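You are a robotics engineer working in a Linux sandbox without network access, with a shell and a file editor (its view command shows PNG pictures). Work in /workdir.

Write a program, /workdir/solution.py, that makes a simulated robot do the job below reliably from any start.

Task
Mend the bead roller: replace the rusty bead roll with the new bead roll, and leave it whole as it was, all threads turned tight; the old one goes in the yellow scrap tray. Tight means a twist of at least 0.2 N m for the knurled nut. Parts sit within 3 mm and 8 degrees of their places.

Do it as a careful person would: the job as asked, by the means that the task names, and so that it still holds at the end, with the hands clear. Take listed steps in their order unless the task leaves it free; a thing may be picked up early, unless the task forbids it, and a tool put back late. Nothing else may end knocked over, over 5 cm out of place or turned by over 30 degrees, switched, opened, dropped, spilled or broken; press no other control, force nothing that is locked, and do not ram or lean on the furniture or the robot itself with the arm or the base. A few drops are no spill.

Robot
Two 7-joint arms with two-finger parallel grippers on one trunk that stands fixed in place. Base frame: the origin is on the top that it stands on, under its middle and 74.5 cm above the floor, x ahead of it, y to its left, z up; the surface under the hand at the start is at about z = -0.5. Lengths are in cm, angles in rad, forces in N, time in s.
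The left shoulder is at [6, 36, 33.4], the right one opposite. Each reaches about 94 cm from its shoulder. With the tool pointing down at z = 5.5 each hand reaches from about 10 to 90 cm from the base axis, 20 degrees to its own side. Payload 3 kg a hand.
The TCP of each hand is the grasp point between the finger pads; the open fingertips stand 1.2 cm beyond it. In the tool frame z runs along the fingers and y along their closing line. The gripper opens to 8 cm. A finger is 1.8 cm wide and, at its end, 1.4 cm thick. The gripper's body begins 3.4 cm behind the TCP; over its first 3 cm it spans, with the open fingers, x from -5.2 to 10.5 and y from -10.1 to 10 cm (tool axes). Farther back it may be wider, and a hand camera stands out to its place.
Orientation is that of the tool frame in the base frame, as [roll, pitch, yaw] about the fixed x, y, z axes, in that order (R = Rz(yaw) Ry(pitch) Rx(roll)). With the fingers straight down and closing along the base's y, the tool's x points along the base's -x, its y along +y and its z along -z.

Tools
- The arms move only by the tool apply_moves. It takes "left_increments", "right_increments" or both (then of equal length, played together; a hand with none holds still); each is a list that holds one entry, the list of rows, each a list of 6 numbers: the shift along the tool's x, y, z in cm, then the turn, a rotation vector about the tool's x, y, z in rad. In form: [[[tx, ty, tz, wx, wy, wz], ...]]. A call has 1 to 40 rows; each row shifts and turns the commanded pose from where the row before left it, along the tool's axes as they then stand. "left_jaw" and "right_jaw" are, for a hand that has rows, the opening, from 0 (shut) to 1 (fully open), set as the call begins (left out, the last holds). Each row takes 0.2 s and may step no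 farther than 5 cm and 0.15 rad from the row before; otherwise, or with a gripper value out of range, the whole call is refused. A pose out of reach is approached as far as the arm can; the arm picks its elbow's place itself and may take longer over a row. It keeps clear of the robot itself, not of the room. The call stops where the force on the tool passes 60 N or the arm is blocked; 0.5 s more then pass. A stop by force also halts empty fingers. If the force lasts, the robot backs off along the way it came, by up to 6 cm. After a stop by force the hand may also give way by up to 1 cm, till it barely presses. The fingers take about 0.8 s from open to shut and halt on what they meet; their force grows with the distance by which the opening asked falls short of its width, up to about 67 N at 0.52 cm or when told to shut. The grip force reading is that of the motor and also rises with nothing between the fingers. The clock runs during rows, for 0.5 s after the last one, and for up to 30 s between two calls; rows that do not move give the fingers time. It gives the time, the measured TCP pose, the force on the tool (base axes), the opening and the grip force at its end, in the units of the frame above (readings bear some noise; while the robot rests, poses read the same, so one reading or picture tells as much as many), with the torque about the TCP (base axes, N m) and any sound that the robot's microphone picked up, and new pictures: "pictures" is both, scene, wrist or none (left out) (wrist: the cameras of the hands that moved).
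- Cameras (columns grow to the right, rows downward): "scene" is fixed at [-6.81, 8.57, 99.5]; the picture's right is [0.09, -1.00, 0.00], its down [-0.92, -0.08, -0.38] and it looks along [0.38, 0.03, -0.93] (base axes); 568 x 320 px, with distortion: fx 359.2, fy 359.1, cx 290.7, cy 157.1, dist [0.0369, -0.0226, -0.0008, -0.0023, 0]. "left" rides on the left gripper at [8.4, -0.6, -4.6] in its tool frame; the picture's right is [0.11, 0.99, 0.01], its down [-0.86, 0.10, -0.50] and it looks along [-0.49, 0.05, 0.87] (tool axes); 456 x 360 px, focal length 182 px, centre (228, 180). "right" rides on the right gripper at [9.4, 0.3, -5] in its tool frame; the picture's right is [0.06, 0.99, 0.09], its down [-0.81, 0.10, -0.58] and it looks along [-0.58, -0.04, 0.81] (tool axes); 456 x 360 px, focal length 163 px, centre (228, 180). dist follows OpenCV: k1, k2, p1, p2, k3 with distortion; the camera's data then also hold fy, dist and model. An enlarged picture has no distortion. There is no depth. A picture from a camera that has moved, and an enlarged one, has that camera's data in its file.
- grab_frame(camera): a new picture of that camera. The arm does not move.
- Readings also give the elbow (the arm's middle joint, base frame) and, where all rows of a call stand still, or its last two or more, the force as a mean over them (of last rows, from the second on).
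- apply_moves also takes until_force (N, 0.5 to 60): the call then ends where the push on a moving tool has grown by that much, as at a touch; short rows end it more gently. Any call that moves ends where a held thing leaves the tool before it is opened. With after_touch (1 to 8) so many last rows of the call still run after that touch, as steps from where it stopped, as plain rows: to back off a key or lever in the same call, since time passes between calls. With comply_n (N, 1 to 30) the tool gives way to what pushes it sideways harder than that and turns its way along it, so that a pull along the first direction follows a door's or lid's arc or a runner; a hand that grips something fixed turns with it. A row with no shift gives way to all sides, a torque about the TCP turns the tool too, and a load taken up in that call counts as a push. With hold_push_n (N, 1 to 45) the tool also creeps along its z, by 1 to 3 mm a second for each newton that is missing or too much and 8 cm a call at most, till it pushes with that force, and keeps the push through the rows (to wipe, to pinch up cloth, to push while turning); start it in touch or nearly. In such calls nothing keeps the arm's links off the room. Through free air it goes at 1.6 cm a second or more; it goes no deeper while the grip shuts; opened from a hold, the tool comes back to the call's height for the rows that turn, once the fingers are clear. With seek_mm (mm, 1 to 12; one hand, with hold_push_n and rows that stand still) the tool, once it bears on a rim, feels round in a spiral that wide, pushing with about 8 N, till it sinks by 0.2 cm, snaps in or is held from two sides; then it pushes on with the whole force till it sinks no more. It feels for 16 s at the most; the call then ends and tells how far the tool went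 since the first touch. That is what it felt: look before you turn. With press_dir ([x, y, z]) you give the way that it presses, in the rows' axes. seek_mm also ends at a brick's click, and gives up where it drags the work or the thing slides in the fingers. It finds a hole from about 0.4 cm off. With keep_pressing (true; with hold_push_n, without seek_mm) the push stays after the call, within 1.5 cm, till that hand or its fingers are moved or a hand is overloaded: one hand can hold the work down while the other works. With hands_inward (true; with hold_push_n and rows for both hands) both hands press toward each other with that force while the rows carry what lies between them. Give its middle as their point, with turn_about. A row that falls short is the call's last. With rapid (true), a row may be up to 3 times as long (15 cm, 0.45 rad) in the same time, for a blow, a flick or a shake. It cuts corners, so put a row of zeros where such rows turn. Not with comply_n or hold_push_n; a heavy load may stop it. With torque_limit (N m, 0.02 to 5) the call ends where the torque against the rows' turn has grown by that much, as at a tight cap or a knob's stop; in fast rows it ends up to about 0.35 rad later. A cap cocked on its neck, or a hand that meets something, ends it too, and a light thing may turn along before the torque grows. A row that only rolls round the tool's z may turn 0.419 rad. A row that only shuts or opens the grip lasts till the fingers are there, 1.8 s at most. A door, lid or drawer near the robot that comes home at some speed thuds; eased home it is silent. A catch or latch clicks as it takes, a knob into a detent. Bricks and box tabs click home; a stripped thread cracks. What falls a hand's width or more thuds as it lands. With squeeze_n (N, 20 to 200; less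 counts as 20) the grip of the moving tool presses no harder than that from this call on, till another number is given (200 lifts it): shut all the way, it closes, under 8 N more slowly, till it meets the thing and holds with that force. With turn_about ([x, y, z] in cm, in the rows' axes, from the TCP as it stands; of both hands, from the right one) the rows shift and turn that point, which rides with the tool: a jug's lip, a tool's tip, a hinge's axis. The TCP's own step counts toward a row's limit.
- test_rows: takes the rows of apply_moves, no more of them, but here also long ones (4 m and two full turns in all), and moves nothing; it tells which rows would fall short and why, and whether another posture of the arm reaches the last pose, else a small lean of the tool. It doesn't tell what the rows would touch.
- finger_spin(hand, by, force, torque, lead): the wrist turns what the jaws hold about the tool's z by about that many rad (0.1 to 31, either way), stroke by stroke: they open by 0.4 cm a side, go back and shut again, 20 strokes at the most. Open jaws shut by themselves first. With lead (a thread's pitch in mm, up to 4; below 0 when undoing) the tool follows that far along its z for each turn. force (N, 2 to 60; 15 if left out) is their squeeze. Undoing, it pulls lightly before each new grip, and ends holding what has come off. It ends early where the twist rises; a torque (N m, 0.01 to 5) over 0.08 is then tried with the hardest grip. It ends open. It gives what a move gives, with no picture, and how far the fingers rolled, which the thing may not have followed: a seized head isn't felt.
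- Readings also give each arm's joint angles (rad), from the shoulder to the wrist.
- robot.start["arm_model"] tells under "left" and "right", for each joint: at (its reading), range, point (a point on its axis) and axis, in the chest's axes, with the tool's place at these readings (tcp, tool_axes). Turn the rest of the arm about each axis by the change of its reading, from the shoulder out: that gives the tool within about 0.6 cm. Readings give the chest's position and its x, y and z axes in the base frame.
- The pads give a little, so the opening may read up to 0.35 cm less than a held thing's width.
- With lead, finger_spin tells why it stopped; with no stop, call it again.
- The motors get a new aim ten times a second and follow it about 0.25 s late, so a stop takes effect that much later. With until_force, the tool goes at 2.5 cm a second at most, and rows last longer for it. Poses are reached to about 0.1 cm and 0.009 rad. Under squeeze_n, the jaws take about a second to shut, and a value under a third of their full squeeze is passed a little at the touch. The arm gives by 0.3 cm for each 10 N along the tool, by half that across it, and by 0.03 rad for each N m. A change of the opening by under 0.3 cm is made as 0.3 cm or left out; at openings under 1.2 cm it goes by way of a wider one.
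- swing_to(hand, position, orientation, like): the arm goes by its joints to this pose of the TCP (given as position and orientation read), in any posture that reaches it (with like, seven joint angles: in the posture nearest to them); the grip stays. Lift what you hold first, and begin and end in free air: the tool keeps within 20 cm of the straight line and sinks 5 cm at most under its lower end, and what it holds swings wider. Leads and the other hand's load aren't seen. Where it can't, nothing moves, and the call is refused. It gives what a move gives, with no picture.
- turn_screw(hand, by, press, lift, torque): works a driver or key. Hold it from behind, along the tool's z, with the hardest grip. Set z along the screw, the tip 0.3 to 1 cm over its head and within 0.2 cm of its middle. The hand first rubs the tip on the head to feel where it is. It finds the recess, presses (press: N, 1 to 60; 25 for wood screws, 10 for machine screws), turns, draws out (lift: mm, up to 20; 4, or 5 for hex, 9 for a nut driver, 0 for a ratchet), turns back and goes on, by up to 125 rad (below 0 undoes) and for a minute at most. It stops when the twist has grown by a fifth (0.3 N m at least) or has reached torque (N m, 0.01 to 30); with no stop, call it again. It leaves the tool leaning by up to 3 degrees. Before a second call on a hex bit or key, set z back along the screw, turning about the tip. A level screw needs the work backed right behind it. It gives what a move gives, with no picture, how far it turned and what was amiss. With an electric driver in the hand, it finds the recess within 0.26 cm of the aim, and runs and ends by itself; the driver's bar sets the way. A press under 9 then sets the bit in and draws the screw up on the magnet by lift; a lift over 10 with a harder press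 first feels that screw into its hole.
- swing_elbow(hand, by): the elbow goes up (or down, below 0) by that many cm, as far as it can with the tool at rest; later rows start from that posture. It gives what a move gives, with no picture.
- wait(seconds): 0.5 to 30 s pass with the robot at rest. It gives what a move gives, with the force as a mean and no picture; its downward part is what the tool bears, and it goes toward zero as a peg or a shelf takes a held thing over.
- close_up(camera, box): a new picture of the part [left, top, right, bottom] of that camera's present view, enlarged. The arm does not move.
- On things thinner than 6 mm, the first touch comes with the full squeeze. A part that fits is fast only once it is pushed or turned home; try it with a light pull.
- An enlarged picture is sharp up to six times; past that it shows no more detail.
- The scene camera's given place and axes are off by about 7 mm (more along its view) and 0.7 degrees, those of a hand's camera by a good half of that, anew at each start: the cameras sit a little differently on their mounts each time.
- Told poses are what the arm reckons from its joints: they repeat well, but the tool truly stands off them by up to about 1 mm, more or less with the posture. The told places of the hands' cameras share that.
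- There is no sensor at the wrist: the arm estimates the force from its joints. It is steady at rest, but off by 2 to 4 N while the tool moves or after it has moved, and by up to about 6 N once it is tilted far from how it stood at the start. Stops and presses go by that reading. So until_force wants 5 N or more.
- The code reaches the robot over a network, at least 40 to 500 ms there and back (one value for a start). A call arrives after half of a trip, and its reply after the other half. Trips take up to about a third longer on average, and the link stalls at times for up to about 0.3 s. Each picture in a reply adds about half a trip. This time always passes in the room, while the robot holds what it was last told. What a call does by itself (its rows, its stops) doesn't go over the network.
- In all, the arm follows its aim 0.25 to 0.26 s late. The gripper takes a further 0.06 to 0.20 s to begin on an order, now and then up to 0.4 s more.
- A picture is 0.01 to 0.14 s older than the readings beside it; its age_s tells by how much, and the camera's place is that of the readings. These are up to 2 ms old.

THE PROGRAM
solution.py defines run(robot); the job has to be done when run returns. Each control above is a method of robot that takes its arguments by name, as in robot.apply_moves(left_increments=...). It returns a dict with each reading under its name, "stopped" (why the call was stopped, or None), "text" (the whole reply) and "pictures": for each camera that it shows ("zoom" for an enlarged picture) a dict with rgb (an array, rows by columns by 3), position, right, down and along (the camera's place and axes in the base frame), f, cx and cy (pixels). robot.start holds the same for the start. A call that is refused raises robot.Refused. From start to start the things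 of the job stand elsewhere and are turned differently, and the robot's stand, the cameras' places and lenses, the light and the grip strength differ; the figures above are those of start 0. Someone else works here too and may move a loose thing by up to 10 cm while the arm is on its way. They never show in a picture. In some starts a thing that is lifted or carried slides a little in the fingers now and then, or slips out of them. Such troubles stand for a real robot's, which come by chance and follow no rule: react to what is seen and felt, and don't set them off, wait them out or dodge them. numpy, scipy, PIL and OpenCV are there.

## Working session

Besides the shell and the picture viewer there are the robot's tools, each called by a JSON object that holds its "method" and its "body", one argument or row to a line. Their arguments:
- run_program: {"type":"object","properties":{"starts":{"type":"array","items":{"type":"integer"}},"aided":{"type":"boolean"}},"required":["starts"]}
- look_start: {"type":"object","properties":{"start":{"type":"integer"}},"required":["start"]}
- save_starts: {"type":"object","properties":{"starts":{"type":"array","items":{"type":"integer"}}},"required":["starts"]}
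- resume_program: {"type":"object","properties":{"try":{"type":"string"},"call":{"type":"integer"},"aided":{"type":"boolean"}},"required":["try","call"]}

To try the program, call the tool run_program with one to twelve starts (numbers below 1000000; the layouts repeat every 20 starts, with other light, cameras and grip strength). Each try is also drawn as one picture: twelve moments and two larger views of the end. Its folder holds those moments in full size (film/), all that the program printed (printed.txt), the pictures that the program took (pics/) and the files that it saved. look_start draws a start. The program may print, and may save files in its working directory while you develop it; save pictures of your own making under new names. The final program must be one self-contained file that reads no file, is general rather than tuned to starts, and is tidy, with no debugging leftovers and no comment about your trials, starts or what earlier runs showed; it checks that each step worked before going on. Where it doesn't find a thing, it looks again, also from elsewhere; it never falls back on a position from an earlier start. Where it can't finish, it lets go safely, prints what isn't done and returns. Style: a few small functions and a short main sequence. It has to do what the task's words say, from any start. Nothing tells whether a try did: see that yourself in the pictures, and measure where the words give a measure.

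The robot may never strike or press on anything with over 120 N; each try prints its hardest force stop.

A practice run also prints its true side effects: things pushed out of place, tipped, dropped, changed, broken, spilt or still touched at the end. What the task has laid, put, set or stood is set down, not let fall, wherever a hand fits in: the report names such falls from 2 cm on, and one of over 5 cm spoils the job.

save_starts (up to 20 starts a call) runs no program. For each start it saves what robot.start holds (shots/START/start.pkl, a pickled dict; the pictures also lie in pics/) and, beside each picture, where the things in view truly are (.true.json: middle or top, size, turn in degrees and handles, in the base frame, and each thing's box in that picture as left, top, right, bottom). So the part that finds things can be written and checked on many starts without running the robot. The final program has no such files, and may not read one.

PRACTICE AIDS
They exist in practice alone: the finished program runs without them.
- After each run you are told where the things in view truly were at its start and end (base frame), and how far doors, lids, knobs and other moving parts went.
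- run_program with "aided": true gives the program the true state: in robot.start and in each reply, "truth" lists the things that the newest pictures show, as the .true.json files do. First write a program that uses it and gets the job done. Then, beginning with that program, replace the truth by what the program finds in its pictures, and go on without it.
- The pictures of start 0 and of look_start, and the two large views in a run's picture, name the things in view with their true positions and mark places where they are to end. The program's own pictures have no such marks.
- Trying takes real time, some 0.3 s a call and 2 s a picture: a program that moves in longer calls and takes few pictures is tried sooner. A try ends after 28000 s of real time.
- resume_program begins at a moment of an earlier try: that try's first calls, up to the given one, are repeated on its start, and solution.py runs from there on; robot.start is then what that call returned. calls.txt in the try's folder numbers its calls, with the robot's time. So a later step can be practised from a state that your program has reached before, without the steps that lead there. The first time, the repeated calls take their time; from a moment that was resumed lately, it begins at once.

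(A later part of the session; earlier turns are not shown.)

{"method": "run_program", "body": {
  "starts": [0,2,3,5],
  "aided": true
}}

```text
start 0: the program ran to its end; ended at 67 s after 89 calls; force stops 0; side effects: none; picture: runs/011_start0/film.png
truly, at the start (base frame, cm): bead roller frame middle [28.7, 10.1, 5.0], turned -125.0 degrees; new bead roll middle [27.6, 41.7, 2.5], turned 37.0 degrees; bridge bar middle [28.7, 10.1, 9.2], turned -125.0 degrees; bearing keeper middle [31.6, 14.1, 7.6], turned -125.0 degrees; knurled nut middle [33.3, 16.6, 10.4], turned -103.0 degrees; knurled nut middle [24.2, 3.6, 10.4], turned -163.0 degrees; rusty bead roll middle [28.7, 10.1, 5.7], turned -125.0 degrees; yellow scrap tray top [23.7, -13.0, -0.1], turned -87.0 degrees; bead roller leaflet middle [52.5, 5.5, 12.8], turned -91.0 degrees; roll rest middle [26.8, 41.9, 1.3], turned -88.0 degrees
truly, at the end (base frame, cm): bead roller frame middle [28.7, 10.1, 5.0], turned -125.0 degrees; new bead roll middle [27.6, 41.7, 2.5], turned 37.0 degrees; bridge bar middle [28.7, 10.1, 9.2], turned -125.0 degrees; bearing keeper middle [31.6, 14.1, 7.6], turned -125.0 degrees; knurled nut middle [33.3, 16.6, 10.4], turned -103.0 degrees; knurled nut middle [24.2, 3.6, 10.4], turned -163.0 degrees; rusty bead roll middle [28.7, 10.1, 5.7], turned -125.0 degrees; yellow scrap tray top [23.7, -13.0, -0.1], turned -87.0 degrees; roll rest middle [26.8, 41.9, 1.3], turned -88.0 degrees; scrap tray middle [23.7, -13.0, 1.1], turned -87.0 degrees; bead roller leaflet middle [52.5, 5.5, 12.8], turned -91.0 degrees; orange t-shirt middle [21.2, 81.5, 3.6], its own corners (two of the hem, then the upper outer ends) [[10.3, 82.2, 0.3], [23.0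, 82.6, -0.3], [11.0, 71.7, 0.6], [13.9, 88.7, -0.4]], the middle of its top edge [32.9, 78.8, 0.1], 13% lying open
.175] None
right [48.3 -5.2 39.4] err 0.01 0.0 [0.545, -0.113, 0.082, 2.04, 0.009, 1.215, 0.623] None
left [36. 52. 32.] err 0.09 0.005 [0.211, -0.805, -0.644, 2.688, -0.482, 1.194, -2.316] None
right [ 44. -22.  32.] err 0.08 0.005 [0.344, -0.426, 0.009, 2.543, 0.003, 1.021, 1.093] None
right [ 38. -22.  32.] err 0.08 0.002 [0.791, -0.651, -0.354, 2.679, -0.239, 1.096, -0.929] None
right [33.  2. 32.] err 0.15 0.003 [1.012, -0.229, -0.059, 2.356, -0.014, 1.014, -0.578] None
right [28.7 10.1 16.5] err 0.1 0.006 [1.007, 0.159, 0.105, 2.347, -0.037, 0.637, 1.754] None
right [28.7 10.1 16.5] err 0.09 0.004 [0.922, 0.164, 0.19, 2.349, -0.051, 0.628, 0.187] None
right [28.7 10.1 16.5] err 0.08 0.003 [0.745, 0.173, 0.365, 2.344, -0.105, 0.641, -1.342] None
right [28.7 10.1 16.5] err 0.09 0.006 [0.611, 0.183, 0.494, 2.342, -0.138, 0.644, -2.89] None
right [ 45. -30.  20.] err 0.09 0.003 [-0.099, -0.246, 0.267, 2.721, 0.101, 0.66, 0.08] None
left [39. 44. 30.] err 0.05 0.007 [0.476, -0.789, -0.679, 2.719, -0.513, 1.145, -2.756] None
left [38. 50. 17.] err 0.1 0.01 [0.354, -0.419, -0.887, 2.854, -0.559, 0.628, -2.36] None
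left [37. 47. 14.] err 0.04 0.005 [0.272, -0.298, -0.73, 2.93, -0.449, 0.478, -1.669] None
30 -3.1 ['every row is', 'every row is', 'every row is', 'every row is']
30 -1.6 ['every row is', 'every row is', 'every row is', 'every row is']
30 0 ['every row is', 'every row is', 'every row is', 'every row is']
26 -3.1 ['left hand wo', 'every row is', 'every row is', 'every row is']
26 -1.6 ['left hand wo', 'every row is', 'every row is', 'every row is']
26 0 ['left hand wo', 'every row is', 'every row is', 'every row is']
22 -3.1 ["left hand would fall short: row 4, 5, 6, 7, 8 (row 4: the arm would meet the robot's body; short by 1.3 cm and 0.14 rad; another posture of the arm re", 'left hand wo', 'every row is', 'every row is']
22 -1.6 ['left hand would fall short: row 2, 3, 4 (row 2: joint 4 at its end (1 is at the shoulder); short by 6.0 cm and 0.035 rad; another posture of the arm r', 'left hand wo', 'every row is', 'every row is']
22 0 ["left hand would fall short: row 4, 5, 6, 7, 8 (row 4: the arm would meet the robot's body; short by 1.2 cm and 0.14 rad; another posture of the arm re", 'left hand wo', 'every row is', 'every row is']
18 -3.1 ['left hand wo', 'left hand wo', 'left hand wo', 'every row is']
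18 -1.6 ['left hand wo', 'left hand wo', 'left hand wo', 'every row is']
18 0 ['left hand wo', 'left hand wo', 'left hand wo', 'every row is']

start 2: the program ran to its end; ended at 43 s after 86 calls; force stops 0; side effects: none; picture: runs/011_start2/film.png
truly, at the start (base frame, cm): bead roller frame middle [21.3, 1.1, 5.2], turned -82.0 degrees; new bead roll middle [23.5, 33.4, 2.8], turned -167.0 degrees; bridge bar middle [21.3, 1.1, 9.3], turned -82.0 degrees; knurled nut middle [20.2, 8.6, 10.5], turned 79.0 degrees; knurled nut middle [22.4, -6.5, 10.4], turned 39.0 degrees; rusty bead roll middle [21.3, 1.1, 6.0], turned -82.0 degrees; yellow scrap tray top [28.1, -27.1, 0.3], turned -112.0 degrees; bead roller leaflet middle [51.5, 12.4, 13.2], turned -85.0 degrees; scrap tray middle [28.1, -27.1, 1.4], turned -112.0 degrees
truly, at the end (base frame, cm): bead roller frame middle [21.3, 1.1, 5.2], turned -82.0 degrees; new bead roll middle [23.5, 33.4, 2.8], turned -167.0 degrees; bridge bar middle [21.3, 1.1, 9.3], turned -82.0 degrees; bearing keeper middle [20.6, 5.8, 7.7], turned -82.0 degrees; knurled nut middle [20.2, 8.6, 10.5], turned 79.0 degrees; knurled nut middle [22.4, -6.5, 10.4], turned 39.0 degrees; rusty bead roll middle [21.3, 1.1, 6.0], turned -82.0 degrees; yellow scrap tray top [28.1, -27.1, 0.3], turned -112.0 degrees; roll rest middle [22.7, 34.3, 1.7], turned -81.0 degrees; scrap tray middle [28.1, -27.1, 1.4], turned -112.0 degrees; shop rag middle [42.6, 83.1, 17.0], its own corners [[37.1, 89.2, 16.2], [43.9, 90.9, 16.3], [54.8, 82.7, 18.8], [39.5, 70.7, 16.4]], 53% lying open; bead roller leaflet middle [51.5, 12.4, 13.2], turned -85.0 degrees; orange t-shirt middle [9.1, 71.2, 4.1], its own corners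 (two of the hem, then the upper outer ends) [[-1.8, 70.3, 0.7], [10.7, 72.6, 0.1], [0.4, 60.1, 1.0], [0.8, 77.3, 0.1]], the middle of its top edge [21.1, 70.3, 0.5], 13% lying open
left [55.8  4.9 35.5] err 0.02 0.001 [0.456, 0.101, 0.106, 1.881, -0.012, 1.159, 0.567] None
right [ 41.9 -33.1  35. ] err 0.04 0.0 [0.005, -0.607, 0.068, 2.604, 0.044, 1.143, 0.044] None
left [36. 52. 32.] err 0.07 0.006 [0.267, -0.834, -0.689, 2.681, -0.524, 1.215, -2.286] None
right [ 44. -22.  32.] err 0.09 0.007 [-0.054, -0.45, 0.384, 2.529, 0.192, 1.047, 0.942] None
right [ 38. -22.  32.] err 0.08 0.01 [0.435, -0.62, -0.019, 2.693, -0.017, 1.066, -1.124] None
right [33.  2. 32.] err 0.17 0.01 [0.613, -0.237, 0.323, 2.351, 0.091, 1.019, -0.653] None
right [21.3  1.1 17. ] err 0.09 0.01 [0.538, -0.173, 0.674, 2.717, 0.19, 0.559, 0.902] None
right [21.3  1.1 17. ] err 0.07 0.007 [0.714, -0.15, 0.487, 2.712, 0.134, 0.569, -0.632] None
right [21.3  1.1 17. ] err 0.05 0.005 [0.862, -0.14, 0.333, 2.714, 0.077, 0.562, -2.154] None
right [ 45. -30.  20.] err 0.23 0.009 [-0.077, -0.239, 0.237, 2.721, 0.099, 0.661, 0.084] None
left [39. 44. 30.] err 0.04 0.001 [0.529, -0.82, -0.724, 2.717, -0.557, 1.164, -2.714] None
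left [38. 50. 17.] err 0.1 0.006 [0.415, -0.445, -0.956, 2.847, -0.62, 0.654, -2.316] None
left [37. 47. 14.] err 0.05 0.001 [0.337, -0.318, -0.81, 2.927, -0.501, 0.49, -1.637] None
30 -3.1 ['every row is', 'every row is', 'every row is', 'every row is']
30 -1.6 ['every row is', 'every row is', 'every row is', 'every row is']
30 0 ['every row is', 'every row is', 'every row is', 'every row is']
26 -3.1 ['left hand wo', 'every row is', 'every row is', 'every row is']
26 -1.6 ['left hand wo', 'every row is', 'every row is', 'every row is']
26 0 ['left hand wo', 'every row is', 'every row is', 'every row is']
22 -3.1 ["left hand would fall short: row 4, 5, 6, 7, 8 (row 4: the arm would meet the robot's body; short by 1.2 cm and 0.122 rad; another posture of the arm r", 'left hand wo', 'every row is', 'every row is']
22 -1.6 ['left hand would fall short: row 2, 3, 4 (row 2: joint 4 at its end (1 is at the shoulder); short by 6.0 cm and 0.035 rad; another posture of the arm r', 'left hand wo', 'every row is', 'every row is']
22 0 ["left hand would fall short: row 4, 5, 6, 7, 8 (row 4: the arm would meet the robot's body; short by 1.2 cm and 0.14 rad; another posture of the arm re", 'left hand wo', 'every row is', 'every row is']
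18 -3.1 ['left hand wo', 'left hand wo', 'left hand wo', 'every row is']
18 -1.6 ['left hand wo', 'left hand wo', 'left hand wo', 'every row is']
18 0 ['left hand wo', 'left hand wo', 'left hand wo', 'every row is']

start 3: the program ran to its end; ended at 63 s after 89 calls; force stops 0; side effects: none; picture: runs/011_start3/film.png
truly, at the start (base frame, cm): bead roller frame middle [28.9, 21.4, 4.7], turned -115.0 degrees; new bead roll middle [28.5, 47.1, 2.2], turned 152.0 degrees; bridge bar middle [28.9, 21.4, 8.9], turned -115.0 degrees; bearing keeper middle [30.9, 25.8, 7.3], turned -115.0 degrees; bearing keeper middle [26.8, 16.9, 7.3], turned -115.0 degrees; knurled nut middle [32.2, 28.5, 10.0], turned -115.0 degrees; knurled nut middle [25.6, 14.3, 10.0], turned -115.0 degrees; rusty bead roll middle [28.9, 21.4, 5.4], turned -115.0 degrees; yellow scrap tray top [33.1, -11.4, -0.3], turned -88.0 degrees; bead roller leaflet middle [56.7, 19.9, 12.5], turned -92.0 degrees; roll rest middle [27.7, 45.9, 1.0], turned -93.0 degrees
truly, at the end (base frame, cm): bead roller frame middle [28.9, 21.4, 4.7], turned -115.0 degrees; new bead roll middle [28.5, 47.1, 2.2], turned 152.0 degrees; bridge bar middle [28.9, 21.4, 8.9], turned -115.0 degrees; bearing keeper middle [30.9, 25.8, 7.3], turned -115.0 degrees; bearing keeper middle [26.8, 16.9, 7.3], turned -115.0 degrees; knurled nut middle [32.2, 28.5, 10.0], turned -115.0 degrees; knurled nut middle [25.6, 14.3, 10.0], turned -115.0 degrees; rusty bead roll middle [28.9, 21.4, 5.4], turned -115.0 degrees; yellow scrap tray top [33.1, -11.4, -0.3], turned -88.0 degrees; roll rest middle [27.7, 45.9, 1.0], turned -93.0 degrees; scrap tray middle [33.1, -11.4, 0.8], turned -88.0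 degrees; bead roller leaflet middle [56.7, 19.9, 12.5], turned -92.0 degrees
367] None
right [58.1  7.  35. ] err 0.02 0.0 [0.656, 0.393, 0.042, 1.487, -0.017, 1.262, 0.698] None
left [36. 52. 32.] err 0.05 0.007 [0.063, -0.738, -0.515, 2.695, -0.367, 1.145, -2.421] None
right [ 44. -22.  32.] err 0.02 0.003 [0.443, -0.424, -0.087, 2.538, -0.038, 1.025, 1.126] None
right [ 38. -22.  32.] err 0.07 0.008 [0.88, -0.672, -0.435, 2.674, -0.298, 1.114, -0.881] None
right [33.  2. 32.] err 0.15 0.009 [1.134, -0.232, -0.178, 2.36, -0.047, 1.009, -0.546] None
right [28.9 21.4 16.3] err 0.12 0.009 [1.332, 0.424, -0.148, 1.953, 0.08, 0.777, 1.573] None
right [28.9 21.4 16.3] err 0.12 0.001 [1.101, 0.424, 0.096, 1.951, -0.058, 0.768, 0.094] None
right [28.9 21.4 16.3] err 0.05 0.006 [0.831, 0.449, 0.38, 1.953, -0.229, 0.782, -1.37] None
right [28.9 21.4 16.3] err 0.03 0.006 [0.599, 0.51, 0.632, 1.944, -0.415, 0.812, -2.815] None
right [ 45. -30.  20.] err 0.27 0.005 [-0.087, -0.244, 0.251, 2.723, 0.101, 0.661, 0.075] None
left [39. 44. 30.] err 0.07 0.01 [0.321, -0.721, -0.536, 2.737, -0.403, 1.084, -2.843] None
left [38. 50. 17.] err 0.09 0.007 [0.19, -0.353, -0.693, 2.862, -0.4, 0.593, -2.47] None
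left [37. 47. 14.] err 0.11 0.005 [0.108, -0.271, -0.531, 2.939, -0.311, 0.461, -1.77] None
30 -3.1 ['every row is', 'every row is', 'every row is', 'every row is']
30 -1.6 ['every row is', 'every row is', 'every row is', 'every row is']
30 0 ['every row is', 'every row is', 'every row is', 'every row is']
26 -3.1 ['left hand wo', 'every row is', 'every row is', 'every row is']
26 -1.6 ['left hand wo', 'every row is', 'every row is', 'every row is']
26 0 ['left hand wo', 'every row is', 'every row is', 'every row is']
22 -3.1 ["left hand would fall short: row 3, 4, 5, 6, 7 (row 3: the arm would meet the robot's body; short by 0.3 cm and 0.035 rad; another posture of the arm r", 'left hand wo', 'every row is', 'every row is']
22 -1.6 ["left hand would fall short: row 1, 2, 3, 4 (row 1: the arm would meet the robot's body; short by 1.0 cm and 0.0 rad; another posture of the arm reache", 'left hand wo', 'every row is', 'every row is']
22 0 ["left hand would fall short: row 4, 5, 6, 7, 8 (row 4: the arm would meet the robot's body; short by 1.3 cm and 0.14 rad; another posture of the arm re", 'left hand wo', 'every row is', 'every row is']
18 -3.1 ['left hand wo', 'left hand wo', 'left hand wo', 'every row is']
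18 -1.6 ['left hand wo', 'left hand wo', 'left hand wo', 'every row is']
18 0 ['left hand wo', 'left hand wo', 'left hand wo', 'every row is']

start 5: the program ran to its end; ended at 58 s after 86 calls; force stops 0; side effects: none; picture: runs/011_start5/film.png
truly, at the start (base frame, cm): bead roller frame middle [23.1, 11.1, 4.9], turned -70.0 degrees; new bead roll middle [32.5, 39.7, 2.6], turned -172.0 degrees; bridge bar middle [23.1, 11.1, 9.0], turned -70.0 degrees; bearing keeper middle [24.8, 6.7, 7.4], turned -70.0 degrees; knurled nut middle [20.5, 18.1, 10.2], turned 173.0 degrees; knurled nut middle [25.7, 4.1, 10.1], turned 88.0 degrees; rusty bead roll middle [23.1, 11.1, 5.6], turned -70.0 degrees; yellow scrap tray top [33.5, -14.1, 0.1], turned -93.0 degrees; roll rest middle [34.4, 39.9, 1.4], turned -66.0 degrees; bead roller leaflet middle [61.7, 14.3, 13.0], turned -94.0 degrees; scrap tray middle [33.5, -14.1, 1.3], turned -93.0 degrees
truly, at the end (base frame, cm): bead roller frame middle [23.1, 11.1, 4.9], turned -70.0 degrees; new bead roll middle [32.5, 39.7, 2.6], turned -172.0 degrees; bearing keeper middle [21.5, 15.5, 7.4], turned -70.0 degrees; rusty bead roll middle [23.1, 11.1, 5.6], turned -70.0 degrees; yellow scrap tray top [33.5, -14.1, 0.1], turned -93.0 degrees; roll rest middle [34.4, 39.9, 1.4], turned -66.0 degrees; scrap tray middle [33.5, -14.1, 1.3], turned -93.0 degrees; bead roller leaflet middle [61.7, 14.3, 13.0], turned -94.0 degrees
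left [42.9 35.6 37.4] err 0.01 0.0 [0.07, -0.59, -0.051, 2.527, -0.028, 1.203, 0.042] None
right [ 61.4 -15.8  35. ] err 0.01 0.0 [0.269, 0.112, 0.086, 1.88, -0.01, 1.15, 0.358] None
left [36. 52. 32.] err 0.04 0.003 [0.335, -0.88, -0.74, 2.677, -0.581, 1.248, -2.231] None
right [ 44. -22.  32.] err 0.08 0.003 [0.229, -0.428, 0.117, 2.541, 0.059, 1.023, 1.051] None
right [ 38. -22.  32.] err 0.1 0.007 [0.67, -0.632, -0.244, 2.688, -0.164, 1.077, -0.998] None
right [33.  2. 32.] err 0.09 0.005 [0.878, -0.225, 0.073, 2.353, 0.016, 1.016, -0.6] None
right [23.1 11.1 16.7] err 0.12 0.002 [0.948, 0.131, 0.274, 2.388, -0.061, 0.63, 0.922] None
right [23.1 11.1 16.7] err 0.11 0.009 [0.794, 0.136, 0.419, 2.391, -0.082, 0.625, -0.642] None
right [23.1 11.1 16.7] err 0.02 0.01 [0.714, 0.145, 0.503, 2.388, -0.131, 0.632, -2.176] None
right [ 45. -30.  20.] err 0.33 0.014 [-0.066, -0.243, 0.227, 2.723, 0.096, 0.665, 0.089] None
left [39. 44. 30.] err 0.12 0.004 [0.597, -0.873, -0.782, 2.712, -0.614, 1.203, -2.665] None
left [38. 50. 17.] err 0.15 0.004 [0.52, -0.506, -1.075, 2.831, -0.723, 0.705, -2.244] None
left [37. 47. 14.] err 0.07 0.005 [0.447, -0.354, -0.942, 2.916, -0.6, 0.522, -1.573] None
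30 -3.1 ['every row is', 'every row is', 'every row is', 'every row is']
30 -1.6 ['every row is', 'every row is', 'every row is', 'every row is']
30 0 ['every row is', 'every row is', 'every row is', 'every row is']
26 -3.1 ['left hand wo', 'every row is', 'every row is', 'every row is']
26 -1.6 ['left hand wo', 'every row is', 'every row is', 'every row is']
26 0 ['left hand wo', 'every row is', 'every row is', 'every row is']
22 -3.1 ["left hand would fall short: row 3, 4, 5, 6, 7 (row 3: the arm would meet the robot's body; short by 0.3 cm and 0.035 rad; another posture of the arm r", 'left hand wo', 'every row is', 'every row is']
22 -1.6 ["left hand would fall short: row 1, 2, 3, 4 (row 1: the arm would meet the robot's body; short by 1.0 cm and 0.0 rad; another posture of the arm reache", 'left hand wo', 'every row is', 'every row is']
22 0 ["left hand would fall short: row 4, 5, 6, 7, 8 (row 4: the arm would meet the robot's body; short by 1.3 cm and 0.14 rad; another posture of the arm re", 'left hand wo', 'every row is', 'every row is']
18 -3.1 ['left hand wo', 'left hand wo', 'left hand wo', 'every row is']
18 -1.6 ['left hand wo', 'left hand wo', 'left hand wo', 'every row is']
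18 0 ['left hand wo', 'left hand wo', 'left hand wo', 'every row is']
```

```bash
cd /workdir; ls runs; cat runs/010*/printed.txt | cut -c1-250
```

```text
002_start0
003_start0
004_start0
005_start0
006_start0
007_start0
008_start0
009_start0
011_start0
011_start2
011_start3
011_start5cat: 'runs/010*/printed.txt': No such file or directory
```

```bash
cd /workdir && ls . dev runs shots && cat dev/v_core.py
```

```text
.:
dev
pics
runs
shots
solution.py
start0

dev:
base.py
geom.py
mont.py
util.py
v_arm0.py
v_core.py

runs:
002_start0
003_start0
004_start0
005_start0
006_start0
007_start0
008_start0
009_start0
011_start0
011_start2
011_start3
011_start5

shots:
0
1
10
11
12
13
14
15
16
17
18
19
2
20
21
22
3
36
38
4
5
6
7
8
9
import itertools

import cv2
import numpy as np
from scipy import ndimage
from scipy.optimize import least_squares
from scipy.spatial import ConvexHull
from scipy.spatial.transform import Rotation

UP = np.array([0.0, 0.0, 1.0])


# ---------------------------------------------------------------- poses

def pose(at=(0, 0, 0), turn=(0, 0, 0)):
    """A 4x4 pose from a place and a rotation vector or matrix."""
    T = np.eye(4)
    T[:3, :3] = turn if np.ndim(turn) == 2 else cv2.Rodrigues(np.array(turn, float))[0]
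    T[:3, 3] = at
    return T


def flat(at, yaw):
    return pose(at, (0, 0, yaw))


def raised(T, by):
    return pose((0, 0, by)) @ T


def inv(T):
    return np.linalg.inv(T)


def apply(T, points):
    return np.asarray(points, float) @ T[:3, :3].T + T[:3, 3]


def heading(T):
    return np.arctan2(T[1, 0], T[0, 0])


def turn_of(T):
    return Rotation.from_matrix(T[:3, :3]).as_rotvec()


def norm(v):
    return np.linalg.norm(v, axis=-1)


def unit(v):
    return v / (norm(v)[..., None] + 1e-12)


# ---------------------------------------------------------------- shapes

class Solid:
    """A convex piece of a thing: its faces, and its edges with the two faces that meet there."""

    def __init__(self, points):
        self.points = np.array(points, float)
        hull = ConvexHull(self.points)
        faces = hull.equations
        self.faces = np.unique(faces.round(4), axis=0)
        i, k = np.nonzero(hull.neighbors > np.arange(len(faces))[:, None])
        j = hull.neighbors[i, k]
        bend = np.sum(faces[i, :3] * faces[j, :3], axis=1)
        i, j, k, bend = (a[bend < 0.99999] for a in (i, j, k, bend))
        self.starts = self.points[hull.simplices[i, k - 1]]
        self.spans = self.points[hull.simplices[i, k - 2]] - self.starts
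        self.sides, self.sharp = np.stack([faces[i], faces[j]]), bend < 0.8

    def outline(self, eye, spacing):
        """Points and directions along the edges that show from the eye."""
        front = (self.sides @ np.append(eye, 1) > 0).sum(axis=0)
        shown = (front == 1) | ((front == 2) & self.sharp)
        starts, spans = self.starts[shown], self.spans[shown]
        ends = np.cumsum(np.append(0, norm(spans)))
        along = np.arange(spacing / 2, ends[-1], spacing)
        n = np.searchsorted(ends, along) - 1
        return starts[n] + unit(spans[n]) * (along - ends[n])[:, None], unit(spans[n])

    def hides(self, eye, points):
        height = self.faces[:, :3] @ eye + self.faces[:, 3] - 0.01
        rate = (points - eye) @ self.faces[:, :3].T + 1e-12
        t = -height / rate
        return np.where(rate < 0, t, 0).max(axis=1).clip(0) < np.where(rate > 0, t, 1).min(axis=1).clip(None, 1)

    def distance(self, points):
        return (points @ self.faces[:, :3].T + self.faces[:, 3]).max(axis=-1)


def box(x, y, z):
    """Corners of a box; a single number stands for minus and plus that much."""
    return np.array(list(itertools.product(*[(-a, a) if np.isscalar(a) else a for a in (x, y, z)])), float)


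def prism(xs, section):
    return np.array([(x, y, z) for x in xs for y, z in section], float)


def upright(profile, x=0.0, y=0.0):
    """Points of a turned piece from (height, radius) pairs."""
    angles = np.linspace(0, 2 * np.pi, 36, endpoint=False)
    return np.array([(x + r * np.cos(a), y + r * np.sin(a), h) for h, r in profile for a in angles])


def lying(profile, z=0.0):
    return upright(profile, x=z)[:, ::-1]


def mirrored(pieces, axis=0):
    return pieces + [p * np.where(np.arange(3) == axis, -1, 1) for p in pieces]


# ---------------------------------------------------------------- pictures

class View:
    """A picture with its camera, and with the pose and opening of the hand that took it."""

    def __init__(self, picture, hand, opening):
        self.rgb, self.hand, self.opening = np.asarray(picture["rgb"]), hand, opening
        axes = np.column_stack([picture[k] for k in ("right", "down", "along")])
        self.camera = pose(picture["position"], Rotation.from_matrix(axes).as_matrix())
        self.f, self.centre = picture["f"], np.array([picture["cx"], picture["cy"]]) - 0.5
        self.tone = np.sqrt(cv2.GaussianBlur(self.rgb.astype(np.float32), (0, 0), 0.7) + 4)

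    def pixels(self, points):
        """Where points that are given in the camera's axes lie in the picture."""
        return self.centre + self.f * points[..., :2] / points[..., 2:].clip(1e-3)

    def holds(self, pixels, margin=3):
        return np.all((pixels > margin) & (pixels < np.array(self.rgb.shape[1::-1]) - 1 - margin), axis=-1)


def sample(image, pixels):
    return cv2.remap(image, pixels.astype(np.float32), None, cv2.INTER_LINEAR, borderMode=cv2.BORDER_REPLICATE)


def edge_points(view, things, which, step=6):
    """The visible edge points of things[which] in its own axes, and their normals in the picture.

    things: (solids, pose in the camera's axes) for everything that may be in the way.
    """
    solids, T = things[which]
    eye = inv(T)[:3, 3]
    found = [s.outline(eye, step * norm(eye - s.points.mean(axis=0)) / view.f) for s in solids]
    points, ways = (np.concatenate(a) for a in zip(*found))
    owner = np.repeat(np.arange(len(solids)), [len(p) for p, _ in found])
    seen = apply(T, points)
    keep = view.holds(view.pixels(seen))
    for n, (others, U) in enumerate(things):
        back = inv(U)
        for m, solid in enumerate(others):
            test = keep & ((owner != m) | (n != which))
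            keep[test] = ~solid.hides(back[:3, 3], apply(back, seen[test]))
    way = unit(view.pixels(apply(T, points[keep] + 0.01 * ways[keep])) - view.pixels(seen[keep]))
    return points[keep], way[:, ::-1] * [1, -1]


def nearest_edges(view, pixels, normals, reach):
    """For each pixel, how far along its normal the picture has an edge, and how much to trust it."""
    steps = np.arange(-np.ceil(reach) - 1.5, np.ceil(reach) + 2, 0.5)
    line = pixels[:, None] + steps[:, None] * normals[:, None]
    side = normals[:, None, ::-1] * [1, -1]
    tone = np.mean([sample(view.tone, line + a * side) for a in (-2, -1, 0, 1, 2)], axis=0)
    slope = norm(tone[:, 2:] - tone[:, :-2])
    before, here, after = slope[:, :-2], slope[:, 1:-1], slope[:, 2:]
    merit = np.sqrt(here) * ((here >= before) & (here > after)) * np.exp(-(steps[2:-2] / reach) ** 2)
    best = np.arange(len(pixels)), merit.argmax(axis=1)
    fine = (before[best] - after[best]) / np.minimum(before[best] - 2 * here[best] + after[best], -1e-6)
    return steps[2:-2][best[1]] + fine.clip(-1, 1) / 4, (merit[best] > 0) * np.clip(here[best] / 0.25 - 0.4, 0, 1)


def match(views, scene, leeway, reaches):
    """The changes to a scene that lay its edges on those in the pictures.

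    scene(changes, view) gives the things to fit and the things that only hide them, in the camera's axes.
    leeway tells how large each change is likely to be; reaches are the search widths of the rounds, in cm.
    """
    leeway = np.array(leeway, float)
    x = np.zeros(len(leeway))
    for reach in reaches:
        slopes, gaps, trust, spread = [], [], [], []
        for view in views:
            fitted, hiding = scene(x * leeway, view)
            nudged = [scene((x + d) * leeway, view)[0] for d in np.eye(len(x)) * 1e-3]
            for n, (_, T) in enumerate(fitted):
                points, normals = edge_points(view, fitted + hiding, n)
                if len(points):
                    width = max(1.5, reach * view.f / norm(T[:3, 3]))
                    pixels = view.pixels(apply(T, points))
                    gap, weight = nearest_edges(view, pixels, normals, width)
                    moved = np.array([view.pixels(apply(other[n][1], points)) - pixels for other in nudged])
                    slopes.append(np.sum(moved * normals, axis=2).T * 1e3)
                    gaps.append(gap), trust.append(weight), spread.append(np.full(len(gap), width / 3))
        if not slopes:
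            break
        J, gap, weight, width = (np.concatenate(a) for a in (slopes, gaps, trust, spread))
        step = np.zeros(len(x))
        for _ in range(8):
            w = weight / (width ** 2 + (gap - J @ step) ** 2) / 4
            step = np.linalg.solve((J.T * w) @ J + np.eye(len(x)), (J.T * w) @ gap - x)
        x += step
    return x * leeway
```

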